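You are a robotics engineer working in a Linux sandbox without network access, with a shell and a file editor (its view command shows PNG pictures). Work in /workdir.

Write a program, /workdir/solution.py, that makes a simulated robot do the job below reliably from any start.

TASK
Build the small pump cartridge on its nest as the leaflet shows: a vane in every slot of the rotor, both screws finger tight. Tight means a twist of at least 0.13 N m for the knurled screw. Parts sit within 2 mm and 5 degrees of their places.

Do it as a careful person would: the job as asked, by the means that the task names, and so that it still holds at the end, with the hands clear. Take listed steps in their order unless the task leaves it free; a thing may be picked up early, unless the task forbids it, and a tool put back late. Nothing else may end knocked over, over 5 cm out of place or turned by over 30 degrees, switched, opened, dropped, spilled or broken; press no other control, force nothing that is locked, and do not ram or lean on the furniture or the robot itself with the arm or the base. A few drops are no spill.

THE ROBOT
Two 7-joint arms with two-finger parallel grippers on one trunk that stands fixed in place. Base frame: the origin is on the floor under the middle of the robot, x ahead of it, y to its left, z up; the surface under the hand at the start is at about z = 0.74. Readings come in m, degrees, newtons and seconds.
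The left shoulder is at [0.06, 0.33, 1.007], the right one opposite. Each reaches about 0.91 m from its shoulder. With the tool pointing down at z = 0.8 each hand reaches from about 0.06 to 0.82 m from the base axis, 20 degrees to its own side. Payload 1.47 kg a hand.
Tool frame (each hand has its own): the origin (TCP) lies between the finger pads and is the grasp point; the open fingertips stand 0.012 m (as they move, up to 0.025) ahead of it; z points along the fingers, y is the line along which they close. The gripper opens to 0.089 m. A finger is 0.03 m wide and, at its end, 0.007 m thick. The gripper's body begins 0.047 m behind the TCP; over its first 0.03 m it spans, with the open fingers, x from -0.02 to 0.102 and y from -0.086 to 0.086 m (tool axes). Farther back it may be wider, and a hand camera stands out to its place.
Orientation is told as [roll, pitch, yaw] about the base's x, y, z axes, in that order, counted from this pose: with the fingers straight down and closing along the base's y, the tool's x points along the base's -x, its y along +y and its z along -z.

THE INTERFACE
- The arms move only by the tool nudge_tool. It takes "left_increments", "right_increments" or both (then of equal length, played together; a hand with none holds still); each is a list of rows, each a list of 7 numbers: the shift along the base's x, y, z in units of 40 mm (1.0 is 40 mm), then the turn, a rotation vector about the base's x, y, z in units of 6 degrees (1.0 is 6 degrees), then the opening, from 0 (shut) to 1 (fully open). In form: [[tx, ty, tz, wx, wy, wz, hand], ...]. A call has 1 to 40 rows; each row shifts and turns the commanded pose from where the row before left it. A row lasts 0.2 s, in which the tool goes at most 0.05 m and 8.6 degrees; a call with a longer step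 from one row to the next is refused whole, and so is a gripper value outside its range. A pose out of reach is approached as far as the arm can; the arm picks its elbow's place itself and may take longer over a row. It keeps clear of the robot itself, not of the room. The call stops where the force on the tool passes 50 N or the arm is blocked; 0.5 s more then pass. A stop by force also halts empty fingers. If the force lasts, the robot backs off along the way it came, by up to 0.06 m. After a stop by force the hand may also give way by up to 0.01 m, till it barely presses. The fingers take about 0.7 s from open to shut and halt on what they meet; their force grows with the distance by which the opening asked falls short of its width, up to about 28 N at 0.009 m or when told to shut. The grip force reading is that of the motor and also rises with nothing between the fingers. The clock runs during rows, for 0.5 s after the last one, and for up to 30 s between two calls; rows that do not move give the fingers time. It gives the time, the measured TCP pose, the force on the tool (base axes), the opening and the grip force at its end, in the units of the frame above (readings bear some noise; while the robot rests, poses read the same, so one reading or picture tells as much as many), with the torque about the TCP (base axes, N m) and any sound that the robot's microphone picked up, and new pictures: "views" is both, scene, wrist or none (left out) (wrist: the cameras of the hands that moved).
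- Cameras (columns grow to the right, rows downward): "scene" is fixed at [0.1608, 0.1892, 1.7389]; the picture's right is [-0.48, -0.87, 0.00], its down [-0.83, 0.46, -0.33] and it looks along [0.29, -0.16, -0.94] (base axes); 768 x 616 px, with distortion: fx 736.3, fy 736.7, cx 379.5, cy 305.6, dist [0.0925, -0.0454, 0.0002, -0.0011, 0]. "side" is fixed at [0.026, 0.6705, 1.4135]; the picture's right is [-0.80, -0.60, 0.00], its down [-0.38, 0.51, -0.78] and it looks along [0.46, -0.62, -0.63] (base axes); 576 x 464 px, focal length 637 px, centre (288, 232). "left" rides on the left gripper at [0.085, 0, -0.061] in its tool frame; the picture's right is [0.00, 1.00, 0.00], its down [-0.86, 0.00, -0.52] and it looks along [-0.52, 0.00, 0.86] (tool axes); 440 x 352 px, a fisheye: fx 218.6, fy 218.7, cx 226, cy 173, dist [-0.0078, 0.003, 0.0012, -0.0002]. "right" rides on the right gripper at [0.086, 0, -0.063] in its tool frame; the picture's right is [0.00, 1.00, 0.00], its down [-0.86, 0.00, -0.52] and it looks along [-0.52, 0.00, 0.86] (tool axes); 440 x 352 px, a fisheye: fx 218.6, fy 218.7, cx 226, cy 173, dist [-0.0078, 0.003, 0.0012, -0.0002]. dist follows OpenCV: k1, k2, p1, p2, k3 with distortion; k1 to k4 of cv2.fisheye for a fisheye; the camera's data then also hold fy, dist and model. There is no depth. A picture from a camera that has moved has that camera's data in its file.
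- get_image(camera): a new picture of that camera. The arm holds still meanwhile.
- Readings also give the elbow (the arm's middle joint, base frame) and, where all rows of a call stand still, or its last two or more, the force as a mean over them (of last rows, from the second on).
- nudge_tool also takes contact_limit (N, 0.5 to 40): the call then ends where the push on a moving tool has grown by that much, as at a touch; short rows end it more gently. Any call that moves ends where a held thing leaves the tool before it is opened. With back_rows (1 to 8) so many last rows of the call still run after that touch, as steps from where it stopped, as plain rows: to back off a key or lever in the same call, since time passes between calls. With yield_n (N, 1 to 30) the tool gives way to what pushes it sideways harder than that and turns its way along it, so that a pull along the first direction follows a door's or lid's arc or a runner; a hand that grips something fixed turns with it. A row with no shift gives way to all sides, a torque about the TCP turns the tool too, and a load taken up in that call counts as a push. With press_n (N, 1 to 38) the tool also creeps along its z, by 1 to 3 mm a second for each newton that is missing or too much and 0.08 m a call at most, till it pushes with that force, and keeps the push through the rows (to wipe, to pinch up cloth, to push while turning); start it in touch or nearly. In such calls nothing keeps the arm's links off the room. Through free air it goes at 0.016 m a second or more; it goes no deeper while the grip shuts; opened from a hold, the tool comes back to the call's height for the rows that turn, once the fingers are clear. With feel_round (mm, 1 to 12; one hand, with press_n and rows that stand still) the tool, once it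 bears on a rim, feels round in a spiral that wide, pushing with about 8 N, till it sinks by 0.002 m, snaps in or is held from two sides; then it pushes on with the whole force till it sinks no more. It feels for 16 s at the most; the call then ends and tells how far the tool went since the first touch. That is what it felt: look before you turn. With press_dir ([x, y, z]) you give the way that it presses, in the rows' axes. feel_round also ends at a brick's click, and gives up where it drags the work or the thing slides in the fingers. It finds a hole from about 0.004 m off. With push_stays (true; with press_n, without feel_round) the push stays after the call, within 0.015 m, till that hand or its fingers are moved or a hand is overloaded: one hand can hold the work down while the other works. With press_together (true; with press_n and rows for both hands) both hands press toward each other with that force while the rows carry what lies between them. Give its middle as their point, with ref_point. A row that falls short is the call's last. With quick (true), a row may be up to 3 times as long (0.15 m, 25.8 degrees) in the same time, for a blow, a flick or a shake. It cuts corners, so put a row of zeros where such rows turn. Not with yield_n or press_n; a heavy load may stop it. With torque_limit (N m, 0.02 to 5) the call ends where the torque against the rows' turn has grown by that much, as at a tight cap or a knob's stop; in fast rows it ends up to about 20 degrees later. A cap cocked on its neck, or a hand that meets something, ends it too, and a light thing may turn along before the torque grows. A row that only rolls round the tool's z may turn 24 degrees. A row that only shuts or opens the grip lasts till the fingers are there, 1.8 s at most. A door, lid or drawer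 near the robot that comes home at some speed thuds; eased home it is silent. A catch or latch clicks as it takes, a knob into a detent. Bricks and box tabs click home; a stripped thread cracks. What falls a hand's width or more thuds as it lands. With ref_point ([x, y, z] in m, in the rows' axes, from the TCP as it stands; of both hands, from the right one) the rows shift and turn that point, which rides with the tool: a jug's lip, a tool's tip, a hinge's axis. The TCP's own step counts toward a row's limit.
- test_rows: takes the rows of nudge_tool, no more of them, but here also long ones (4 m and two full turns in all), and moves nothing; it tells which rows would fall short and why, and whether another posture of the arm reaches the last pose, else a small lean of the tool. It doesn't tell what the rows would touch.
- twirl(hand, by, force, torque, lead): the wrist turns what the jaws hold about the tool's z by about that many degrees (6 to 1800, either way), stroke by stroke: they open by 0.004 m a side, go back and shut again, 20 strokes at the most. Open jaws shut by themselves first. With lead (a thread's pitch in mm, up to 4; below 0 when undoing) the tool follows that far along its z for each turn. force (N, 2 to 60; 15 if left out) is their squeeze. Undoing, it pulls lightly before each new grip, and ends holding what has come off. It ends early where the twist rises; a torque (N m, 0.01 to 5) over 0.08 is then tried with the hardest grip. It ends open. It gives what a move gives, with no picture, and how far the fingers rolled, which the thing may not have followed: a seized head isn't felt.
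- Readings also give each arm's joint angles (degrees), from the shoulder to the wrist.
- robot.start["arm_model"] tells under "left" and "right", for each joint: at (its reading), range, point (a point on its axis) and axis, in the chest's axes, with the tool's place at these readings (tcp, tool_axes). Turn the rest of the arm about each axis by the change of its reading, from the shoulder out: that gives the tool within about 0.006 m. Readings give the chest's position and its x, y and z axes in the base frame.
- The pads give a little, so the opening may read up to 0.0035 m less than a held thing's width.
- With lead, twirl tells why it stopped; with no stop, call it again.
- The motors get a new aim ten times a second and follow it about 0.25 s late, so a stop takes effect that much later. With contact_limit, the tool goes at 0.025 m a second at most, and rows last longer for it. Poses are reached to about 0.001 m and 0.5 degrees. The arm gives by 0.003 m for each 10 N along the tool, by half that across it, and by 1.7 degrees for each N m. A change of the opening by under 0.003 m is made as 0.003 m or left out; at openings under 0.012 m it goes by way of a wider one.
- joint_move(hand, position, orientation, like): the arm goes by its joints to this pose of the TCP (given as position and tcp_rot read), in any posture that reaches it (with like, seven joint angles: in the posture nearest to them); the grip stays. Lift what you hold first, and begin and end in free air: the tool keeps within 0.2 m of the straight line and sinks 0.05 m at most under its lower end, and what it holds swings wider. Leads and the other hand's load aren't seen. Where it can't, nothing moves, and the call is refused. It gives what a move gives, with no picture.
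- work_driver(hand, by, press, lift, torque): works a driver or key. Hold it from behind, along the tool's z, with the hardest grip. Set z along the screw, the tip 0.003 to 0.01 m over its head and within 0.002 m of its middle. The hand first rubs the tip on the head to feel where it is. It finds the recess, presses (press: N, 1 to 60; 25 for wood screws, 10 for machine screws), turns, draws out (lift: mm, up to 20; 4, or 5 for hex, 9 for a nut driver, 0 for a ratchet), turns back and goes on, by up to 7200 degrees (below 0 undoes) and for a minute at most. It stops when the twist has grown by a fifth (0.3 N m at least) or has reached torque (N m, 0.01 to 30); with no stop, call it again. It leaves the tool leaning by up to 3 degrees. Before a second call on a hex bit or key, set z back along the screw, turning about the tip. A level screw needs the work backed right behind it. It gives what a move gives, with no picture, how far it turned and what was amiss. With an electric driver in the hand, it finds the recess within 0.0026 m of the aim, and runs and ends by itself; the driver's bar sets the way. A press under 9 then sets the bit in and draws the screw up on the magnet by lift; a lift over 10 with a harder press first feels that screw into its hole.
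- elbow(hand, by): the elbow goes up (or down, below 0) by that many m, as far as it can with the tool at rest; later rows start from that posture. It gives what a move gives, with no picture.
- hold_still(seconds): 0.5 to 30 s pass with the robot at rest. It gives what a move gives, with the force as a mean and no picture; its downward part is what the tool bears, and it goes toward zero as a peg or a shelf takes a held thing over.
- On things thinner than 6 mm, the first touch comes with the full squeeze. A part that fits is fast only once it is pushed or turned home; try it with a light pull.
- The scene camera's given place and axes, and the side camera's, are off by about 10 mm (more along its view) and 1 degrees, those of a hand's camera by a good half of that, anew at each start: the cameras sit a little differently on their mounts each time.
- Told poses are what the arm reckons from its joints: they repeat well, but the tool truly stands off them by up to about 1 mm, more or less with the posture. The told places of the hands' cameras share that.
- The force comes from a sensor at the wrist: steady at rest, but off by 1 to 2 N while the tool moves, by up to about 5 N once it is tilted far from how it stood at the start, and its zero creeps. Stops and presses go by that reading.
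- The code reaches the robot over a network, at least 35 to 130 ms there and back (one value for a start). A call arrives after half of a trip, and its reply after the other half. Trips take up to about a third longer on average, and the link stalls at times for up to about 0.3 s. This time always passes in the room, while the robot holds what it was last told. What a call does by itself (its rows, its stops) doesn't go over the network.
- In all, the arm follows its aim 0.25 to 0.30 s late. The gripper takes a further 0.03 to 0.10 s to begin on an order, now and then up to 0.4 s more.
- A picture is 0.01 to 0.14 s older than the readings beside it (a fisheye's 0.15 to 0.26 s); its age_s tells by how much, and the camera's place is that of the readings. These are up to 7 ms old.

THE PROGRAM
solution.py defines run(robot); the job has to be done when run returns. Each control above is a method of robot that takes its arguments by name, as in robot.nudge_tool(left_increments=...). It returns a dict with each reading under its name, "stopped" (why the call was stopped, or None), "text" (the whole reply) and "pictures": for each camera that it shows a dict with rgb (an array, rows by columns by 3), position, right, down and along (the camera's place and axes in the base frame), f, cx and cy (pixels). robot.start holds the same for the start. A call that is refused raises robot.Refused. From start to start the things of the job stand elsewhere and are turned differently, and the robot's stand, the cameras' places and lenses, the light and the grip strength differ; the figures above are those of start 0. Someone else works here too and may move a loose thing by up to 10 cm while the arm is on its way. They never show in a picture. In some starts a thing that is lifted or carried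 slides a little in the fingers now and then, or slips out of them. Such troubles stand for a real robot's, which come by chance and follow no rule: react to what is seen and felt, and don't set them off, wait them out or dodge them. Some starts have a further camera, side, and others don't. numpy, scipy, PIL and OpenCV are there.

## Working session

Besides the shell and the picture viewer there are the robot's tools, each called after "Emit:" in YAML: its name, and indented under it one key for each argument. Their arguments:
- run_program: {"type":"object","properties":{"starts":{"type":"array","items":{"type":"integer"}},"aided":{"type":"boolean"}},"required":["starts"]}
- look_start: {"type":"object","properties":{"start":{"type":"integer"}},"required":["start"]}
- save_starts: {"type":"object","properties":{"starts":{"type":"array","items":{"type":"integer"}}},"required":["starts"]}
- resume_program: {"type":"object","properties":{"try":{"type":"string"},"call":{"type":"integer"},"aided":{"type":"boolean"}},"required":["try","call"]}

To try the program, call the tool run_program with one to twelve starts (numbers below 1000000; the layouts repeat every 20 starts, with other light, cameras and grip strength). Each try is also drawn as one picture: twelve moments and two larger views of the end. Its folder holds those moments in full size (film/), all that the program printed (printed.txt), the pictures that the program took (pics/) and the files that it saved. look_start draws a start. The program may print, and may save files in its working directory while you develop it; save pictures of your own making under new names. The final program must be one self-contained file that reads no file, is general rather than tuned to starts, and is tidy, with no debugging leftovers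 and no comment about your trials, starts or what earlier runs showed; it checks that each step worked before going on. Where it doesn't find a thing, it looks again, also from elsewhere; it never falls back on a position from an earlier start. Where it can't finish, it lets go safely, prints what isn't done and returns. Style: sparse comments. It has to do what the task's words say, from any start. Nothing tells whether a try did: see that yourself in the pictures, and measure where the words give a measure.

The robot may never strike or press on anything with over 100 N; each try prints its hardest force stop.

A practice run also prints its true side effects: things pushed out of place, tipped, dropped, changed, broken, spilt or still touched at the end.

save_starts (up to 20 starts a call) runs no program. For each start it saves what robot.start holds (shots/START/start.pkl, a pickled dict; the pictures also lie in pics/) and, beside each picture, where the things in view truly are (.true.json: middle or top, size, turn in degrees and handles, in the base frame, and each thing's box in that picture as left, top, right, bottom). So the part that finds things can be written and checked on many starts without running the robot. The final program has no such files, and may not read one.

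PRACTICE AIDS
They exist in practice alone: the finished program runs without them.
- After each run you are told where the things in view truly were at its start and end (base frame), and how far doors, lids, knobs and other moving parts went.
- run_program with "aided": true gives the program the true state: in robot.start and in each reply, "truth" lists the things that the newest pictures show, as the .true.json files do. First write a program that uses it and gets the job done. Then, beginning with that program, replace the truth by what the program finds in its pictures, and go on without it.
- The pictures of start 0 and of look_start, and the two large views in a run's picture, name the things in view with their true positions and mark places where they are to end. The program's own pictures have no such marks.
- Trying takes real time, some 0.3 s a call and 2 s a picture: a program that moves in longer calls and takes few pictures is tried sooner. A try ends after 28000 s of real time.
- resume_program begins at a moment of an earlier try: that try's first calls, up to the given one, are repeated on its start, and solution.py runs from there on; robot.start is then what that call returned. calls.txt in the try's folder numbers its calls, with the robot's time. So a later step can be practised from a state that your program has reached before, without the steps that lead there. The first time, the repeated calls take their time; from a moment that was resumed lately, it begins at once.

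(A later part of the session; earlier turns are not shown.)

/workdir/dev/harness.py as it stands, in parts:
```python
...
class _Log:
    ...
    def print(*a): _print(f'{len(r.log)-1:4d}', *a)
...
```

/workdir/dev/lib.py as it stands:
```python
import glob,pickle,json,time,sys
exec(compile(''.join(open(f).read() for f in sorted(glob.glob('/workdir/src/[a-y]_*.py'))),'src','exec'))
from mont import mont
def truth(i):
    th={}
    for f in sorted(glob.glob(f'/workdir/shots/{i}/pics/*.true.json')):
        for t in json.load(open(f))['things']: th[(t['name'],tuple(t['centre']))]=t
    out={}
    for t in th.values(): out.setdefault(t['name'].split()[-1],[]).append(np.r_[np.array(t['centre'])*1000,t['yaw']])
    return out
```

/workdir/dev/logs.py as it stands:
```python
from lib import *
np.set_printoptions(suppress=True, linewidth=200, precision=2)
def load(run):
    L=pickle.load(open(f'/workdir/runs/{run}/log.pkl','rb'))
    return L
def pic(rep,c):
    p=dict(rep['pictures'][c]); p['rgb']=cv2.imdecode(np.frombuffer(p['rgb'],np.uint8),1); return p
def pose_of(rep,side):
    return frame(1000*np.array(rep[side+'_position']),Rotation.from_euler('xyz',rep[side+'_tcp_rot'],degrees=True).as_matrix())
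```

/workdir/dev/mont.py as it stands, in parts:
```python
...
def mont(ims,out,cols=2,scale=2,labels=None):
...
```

Emit:
run_program:
  starts: [0,7]
  aided: true

```text
start 0: the program ran to its end; ended at 100 s after 83 calls; force stops 0; side effects: none; picture: runs/005_start0/film.png
truly, at the start (base frame, m): outlet plate middle [0.439, 0.147, 0.75], turned -46.0 degrees; small cam ring middle [0.578, 0.389, 0.752], turned 142.0 degrees; slotted rotor middle [0.582, -0.06, 0.752], turned 71.0 degrees; small vane middle [0.412, -0.025, 0.757], turned -28.0 degrees; small vane middle [0.396, -0.055, 0.757], turned -28.0 degrees; small vane middle [0.38, -0.085, 0.757], turned -28.0 degrees; small vane middle [0.364, -0.115, 0.757], turned -28.0 degrees; small vane middle [0.348, -0.145, 0.757], turned -28.0 degrees; small vane middle [0.447, -0.044, 0.757], turned -28.0 degrees; small vane middle [0.431, -0.074, 0.757], turned -28.0 degrees; small vane middle [0.415, -0.104, 0.757], turned -28.0 degrees; small vane middle [0.399, -0.134, 0.757], turned -28.0 degrees; small vane middle [0.383, -0.164, 0.757], turned -28.0 degrees; inlet cover middle [0.587, 0.235, 0.753], turned -130.0 degrees; short dowel middle [0.531, -0.146, 0.771], turned -76.0 degrees; short dowel middle [0.541, -0.185, 0.771], turned -76.0 degrees
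truly, at the end (base frame, m): outlet plate middle [0.439, 0.147, 0.75], turned -46.0 degrees; small cam ring middle [0.578, 0.389, 0.752], turned 142.0 degrees; slotted rotor middle [0.582, -0.06, 0.752], turned 71.0 degrees; small vane middle [0.412, -0.025, 0.757], turned -28.0 degrees; small vane middle [0.396, -0.055, 0.757], turned -28.0 degrees; small vane middle [0.38, -0.085, 0.757], turned -28.0 degrees; small vane middle [0.364, -0.115, 0.757], turned -28.0 degrees; small vane middle [0.348, -0.145, 0.757], turned -28.0 degrees; small vane middle [0.447, -0.044, 0.757], turned -28.0 degrees; small vane middle [0.431, -0.074, 0.757], turned -28.0 degrees; small vane middle [0.415, -0.104, 0.757], turned -28.0 degrees; small vane middle [0.399, -0.134, 0.757], turned -28.0 degrees; small vane middle [0.383, -0.164, 0.757], turned -28.0 degrees; inlet cover middle [0.587, 0.235, 0.753], turned -130.0 degrees; short dowel middle [0.531, -0.146, 0.771], turned -76.0 degrees; short dowel middle [0.541, -0.185, 0.771], turned -76.0 degrees
.57 -6.17 -1.81]
  35 row cmd [0.5 0.  0. ] told [ 0.3  0.9 -0.1] seen [-0.09  1.27  0.78] cam [-4.67 -6.27 -1.81]
  37 row cmd [0. 0. 0.] told [-0.2  0.2 -0.1] seen [-0.54  0.33  0.8 ] cam [-4.47 -6.47 -1.61]
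  39 row cmd [0.  0.3 0. ] told [-0.4  1.5 -0.1] seen [-0.93  1.84  0.75] cam [-4.77 -6.27 -1.61]
  41 row cmd [0.  0.6 0. ] told [-0.4  1.4 -0.1] seen [-0.86  1.68  0.68] cam [-4.77 -6.17 -1.61]
  43 row cmd [0.  0.9 0. ] told [-0.4  1.4 -0.1] seen [-0.85  1.67  0.67] cam [-4.77 -6.17 -1.61]
  45 row cmd [0.  1.2 0. ] told [-0.3  1.4 -0.1] seen [-0.88  1.68  0.68] cam [-4.87 -6.17 -1.61]
  47 row cmd [0.  0.9 0. ] told [-0.3  1.4 -0.1] seen [-0.86  1.68  0.68] cam [-4.87 -6.17 -1.61]
  49 row cmd [0.  0.6 0. ] told [-0.4  1.4 -0.1] seen [-0.85  1.67  0.68] cam [-4.77 -6.17 -1.61]
  51 row cmd [0.  0.3 0. ] told [-0.4  1.4 -0.1] seen [-0.88  1.67  0.69] cam [-4.77 -6.17 -1.61]
  53 row cmd [ 0. -0.  0.] told [-0.1  0.1  0. ] seen [-0.55  0.3   0.77] cam [-4.47 -6.37 -1.71]
  55 row cmd [  0.  -0. -10.] told [  0.1   0.1 -10. ] seen [-0.39  0.54 -9.16] cam [-4.87 -6.27 -1.91]
  57 row cmd [  0.  -0. -20.] told [ -0.8   0.7 -20.2] seen [ -1.2    1.17 -19.26] cam [-4.44 -6.27 -1.91]
  59 row cmd [ 0. -0.  0.] told [-0.7  0.6 -0.5] seen [-1.2  0.8  0.1] cam [-4.67 -6.37 -1.81]
  61 row cmd [ 5. -0.  0.] told [ 4.6  0.6 -0.2] seen [4.11 0.75 0.57] cam [-4.37 -6.37 -1.61]
  63 row cmd [ 0. -0.  0.] told [-0.4  0.7 -0.4] seen [-0.86  0.91  0.38] cam [-4.47 -6.37 -1.61]
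  65 row cmd [0. 5. 0.] told [0.1 5.4 0.1] seen [-0.12  5.79  0.9 ] cam [-4.37 -6.27 -1.91]
  67 row cmd [0. 0. 0.] told [-0.2  0.6 -0.2] seen [-0.75  0.88  0.37] cam [-4.57 -6.17 -1.91]
  69 row cmd [  0.   0. -15.] told [ -0.4   0.3 -15. ] seen [ -0.72   0.59 -14.37] cam [-4.67 -6.37 -1.91]
  71 row cmd [0. 0. 0.] told [-0.4  0.8  0. ] seen [-0.93  1.23  0.88] cam [-4.67 -6.17 -1.71]
  73 hold cmd [0. 0. 0.] told [-0.3  0.7  0. ] seen [-0.91  1.16  0.79] cam [-4.77 -6.07 -1.71]
  75 slow cmd [  0.   0. -20.] told [ -0.6   0.7 -20. ] seen [ -1.02   0.78 -19.62] cam [-4.37 -6.17 -1.61]
  77 slow cmd [0. 0. 0.] told [-0.6  0.6 -0.1] seen [-1.08  0.8   0.83] cam [-4.38 -6.19 -1.82]
  79 slow cmd [0.5 0.  0. ] told [0.1 0.3 0. ] seen [-0.76  0.81  0.71] cam [-4.17 -6.47 -2.01]
  81 slow cmd [  0.5   0.  -20. ] told [  0.2   0.5 -20.5] seen [ -0.32   0.73 -19.74] cam [-4.47 -6.47 -1.91]
  83 slow cmd [0.5 0.  0. ] told [0.  0.  0.1] seen [-0.46  0.36  0.84] cam [-4.68 -6.09 -1.82]
real 94 cpu 18

start 7: the program ran to its end; ended at 91 s after 83 calls; force stops 0; side effects: none; picture: runs/005_start7/film.png
truly, at the start (base frame, m): outlet plate middle [0.604, 0.1, 0.75], turned -120.0 degrees; small cam ring middle [0.445, 0.275, 0.752], turned -139.0 degrees; slotted rotor middle [0.407, -0.061, 0.752], turned 58.0 degrees; small vane middle [0.447, -0.151, 0.757], turned -15.0 degrees; small vane middle [0.438, -0.184, 0.757], turned -15.0 degrees; small vane middle [0.429, -0.217, 0.757], turned -15.0 degrees; small vane middle [0.42, -0.25, 0.757], turned -15.0 degrees; small vane middle [0.412, -0.283, 0.757], turned -15.0 degrees; small vane middle [0.485, -0.162, 0.757], turned -15.0 degrees; small vane middle [0.477, -0.195, 0.757],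 turned -15.0 degrees; small vane middle [0.468, -0.227, 0.757], turned -15.0 degrees; small vane middle [0.459, -0.26, 0.757], turned -15.0 degrees; small vane middle [0.45, -0.293, 0.757], turned -15.0 degrees; inlet cover middle [0.602, 0.35, 0.753], turned -61.0 degrees; short dowel middle [0.573, -0.206, 0.771], turned -100.0 degrees; short dowel middle [0.566, -0.245, 0.771], turned -100.0 degrees
truly, at the end (base frame, m): outlet plate middle [0.604, 0.1, 0.75], turned -120.0 degrees; small cam ring middle [0.445, 0.275, 0.752], turned -139.0 degrees; slotted rotor middle [0.407, -0.061, 0.752], turned 58.0 degrees; small vane middle [0.447, -0.151, 0.757], turned -15.0 degrees; small vane middle [0.438, -0.184, 0.757], turned -15.0 degrees; small vane middle [0.429, -0.217, 0.757], turned -15.0 degrees; small vane middle [0.42, -0.25, 0.757], turned -15.0 degrees; small vane middle [0.412, -0.283, 0.757], turned -15.0 degrees; small vane middle [0.485, -0.162, 0.757], turned -15.0 degrees; small vane middle [0.477, -0.195, 0.757], turned -15.0 degrees; small vane middle [0.468, -0.227, 0.757], turned -15.0 degrees; small vane middle [0.459, -0.26, 0.757], turned -15.0 degrees; small vane middle [0.45, -0.293, 0.757], turned -15.0 degrees; inlet cover middle [0.602, 0.35, 0.753], turned -61.0 degrees; short dowel middle [0.573, -0.206, 0.771], turned -100.0 degrees; short dowel middle [0.566, -0.245, 0.771], turned -100.0 degrees
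.48 -5.85]
  35 row cmd [0.5 0.  0. ] told [-0.3  0.2  0.2] seen [-0.62  0.46  0.87] cam [ 2.16 -4.68 -5.55]
  37 row cmd [0. 0. 0.] told [-0.3  0.2  0.2] seen [-0.56  0.37  0.67] cam [ 2.16 -4.68 -5.65]
  39 row cmd [0.  0.3 0. ] told [-0.3  0.2  0.2] seen [-0.62  0.43  0.75] cam [ 2.16 -4.68 -5.65]
  41 row cmd [0.  0.6 0. ] told [-1.4  0.5  0.1] seen [-1.64  0.84  0.78] cam [ 2.56 -4.58 -5.75]
  43 row cmd [0.  0.9 0. ] told [-1.3  0.5  0.1] seen [-1.55  0.79  0.77] cam [ 2.56 -4.58 -5.75]
  45 row cmd [0.  1.2 0. ] told [-0.8  1.4 -0.1] seen [-1.08  1.7   0.76] cam [ 2.46 -4.58 -5.25]
  47 row cmd [0.  0.9 0. ] told [-0.9  1.4  0. ] seen [-1.05  1.65  0.73] cam [ 2.46 -4.58 -5.35]
  49 row cmd [0.  0.6 0. ] told [-1.4  0.5  0.3] seen [-1.55  0.8   0.83] cam [ 2.16 -4.68 -5.65]
  51 row cmd [0.  0.3 0. ] told [-1.3  0.5  0.3] seen [-1.51  0.74  0.73] cam [ 2.16 -4.68 -5.75]
  53 row cmd [ 0. -0.  0.] told [-1.3  0.5  0.3] seen [-1.51  0.78  0.78] cam [ 2.16 -4.68 -5.75]
  55 row cmd [  0.  -0. -10.] told [-1.4 -0.3 -9.4] seen [-1.64 -0.01 -9.03] cam [ 2.46 -4.58 -5.65]
  57 row cmd [  0.  -0. -20.] told [ -0.8  -0.4 -19.7] seen [ -0.92  -0.06 -19.09] cam [ 2.16 -4.28 -5.55]
  59 row cmd [ 0. -0.  0.] told [-1.3  0.2  0.4] seen [-1.63  0.02  0.63] cam [ 2.16 -4.68 -5.65]
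  61 row cmd [ 5. -0.  0.] told [3.8 0.2 0.2] seen [3.51 0.5  0.47] cam [ 2.26 -4.58 -5.75]
  63 row cmd [ 0. -0.  0.] told [-0.6 -0.1  0.3] seen [-1.    0.32  1.23] cam [ 2.06 -4.38 -5.55]
  65 row cmd [0. 5. 0.] told [-0.8  4.3  0.2] seen [-1.18  4.59  0.55] cam [ 2.26 -4.58 -5.85]
  67 row cmd [0. 0. 0.] told [-1.1 -0.4  0.3] seen [-1.37  0.13  1.  ] cam [ 2.46 -4.48 -5.65]
  69 row cmd [  0.   0. -15.] told [ -0.8  -0.1 -14.9] seen [ -0.96   0.07 -14.85] cam [ 2.26 -4.38 -5.65]
  71 row cmd [0. 0. 0.] told [-1.  -0.5  0.6] seen [-1.3  -0.05  1.45] cam [ 2.26 -4.28 -5.65]
  73 hold cmd [0. 0. 0.] told [-1.1 -0.5  0.4] seen [-1.41  0.06  1.22] cam [ 2.26 -4.28 -5.65]
  75 slow cmd [  0.   0. -20.] told [ -1.2  -0.2 -19.7] seen [ -1.1    0.03 -18.87] cam [ 2.36 -4.38 -5.65]
  77 slow cmd [0. 0. 0.] told [-1.  -0.3  0.6] seen [-1.36  0.09  1.1 ] cam [ 2.36 -4.58 -5.45]
  79 slow cmd [0.5 0.  0. ] told [-0.8 -0.2  0.4] seen [-1.22  0.01  1.  ] cam [ 2.16 -4.68 -5.65]
  81 slow cmd [  0.5   0.  -20. ] told [ -0.8  -0.1 -19.6] seen [ -0.96  -0.18 -19.21] cam [ 2.36 -4.28 -5.85]
  83 slow cmd [0.5 0.  0. ] told [-0.6 -0.5 -0.2] seen [-0.77  0.23  1.1 ] cam [ 2.56 -4.28 -5.35]
real 91 cpu 18
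```

```bash
cd /workdir; head -12 runs/005_start0/printed.txt; head -11 runs/005_start7/printed.txt | tail -3; python3 - <<'E'
import sys; sys.path.insert(0,'dev')
from logs import *
L=load('004_start0')
print(L[52][2]['truth'][:3])
ims=[]
for i,c,box in [(52,'right',(150,50,330,280)),(50,'right',(90,110,270,240)),(48,'right',(30,130,210,300))]:
    a=pic(L[i][2],c)['rgb'][...,::-1]; ims.append(np.ascontiguousarray(a[box[1]:box[3],box[0]:box[2]]))
mont(ims,'v/a.png',3,3.6)
E
```

```text
   3 [('nest', 0.69, array([495.,  43.]), 88), ('plate', 0.71, array([434., 139.]), 136), ('ring', 0.73, array([567., 379.]), 145), ('rotor', 0.7, array([576., -64.]), 0), ('cover', 0.7, array([578., 227.]), 48), ('vane tray', 0.98, array([ 395., -100.]), 153), ('pin tray', 0.89, array([ 542., -208.]), 105)]
   5 right 0.89 [494.8  54.7 737.2  -0.    0.6  90.4]
   7 right 0.87 [504.1  55.2 738.   -0.2   0.   90. ]
   9 right 0.89 [505.7  47.4 737.3  -0.4   0.4  90.5]
  11 right 0.63 [502.3  55.2 738.4   0.5   1.   90.6]
  13 right 0.85 [493.8  49.  737.2   0.3  -0.4  90.3]
  15 right 0.89 [495.1  45.1 737.8   0.6   0.1  90.6]
  17 right 0.85 [500.8  43.4 737.4   0.5   0.4  90.5]
  17 mount [ 7.5  -0.84 -2.45 -0.51 -0.32  0.42] nest [499.81  49.84  89.88] 0.85 [0.12 0.08 0.1  0.02 0.02 0.03]
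  19 start cmd [0. 0. 0.] told [0. 0. 0.] seen [-0.49  0.32  0.84] cam [-4.67 -6.07 -1.91]
  21 row cmd [0. 0. 0.] told [0.1 0.  0.1] seen [-0.49  0.36  0.84] cam [-4.77 -6.07 -2.01]
  23 row cmd [0.5 0.  0. ] told [0.1 0.  0.1] seen [-0.49  0.36  0.84] cam [-4.77 -6.07 -2.01]
  17 mount [ 0.38 -0.92 -7.41 -0.13 -0.38  0.47] nest [550.34  -0.11  90.08] 0.87 [0.24 0.17 0.11 0.02 0.02 0.01]
  19 start cmd [0. 0. 0.] told [0. 0. 0.] seen [-0.57  0.43  0.65] cam [ 1.76 -4.48 -5.65]
  21 row cmd [0. 0. 0.] told [0.  0.  0.1] seen [-0.58  0.38  0.72] cam [ 1.76 -4.48 -5.65]
[{'name': 'outlet plate', 'centre': [0.439, 0.147, 0.75], 'size': [0.079, 0.083, 0.021], 'yaw': -46.0, 'tilt': 0, 'foot_top_z': [0.74, 0.761]}, {'name': 'small cam ring', 'centre': [0.578, 0.389, 0.752], 'size': [0.083, 0.083, 0.024], 'yaw': 142.0, 'tilt': 0, 'foot_top_z': [0.74, 0.764]}, {'name': 'slotted rotor', 'centre': [0.582, -0.06, 0.752], 'size': [0.053, 0.053, 0.024], 'yaw': 71.0, 'tilt': 0, 'foot_top_z': [0.74, 0.764]}]
```

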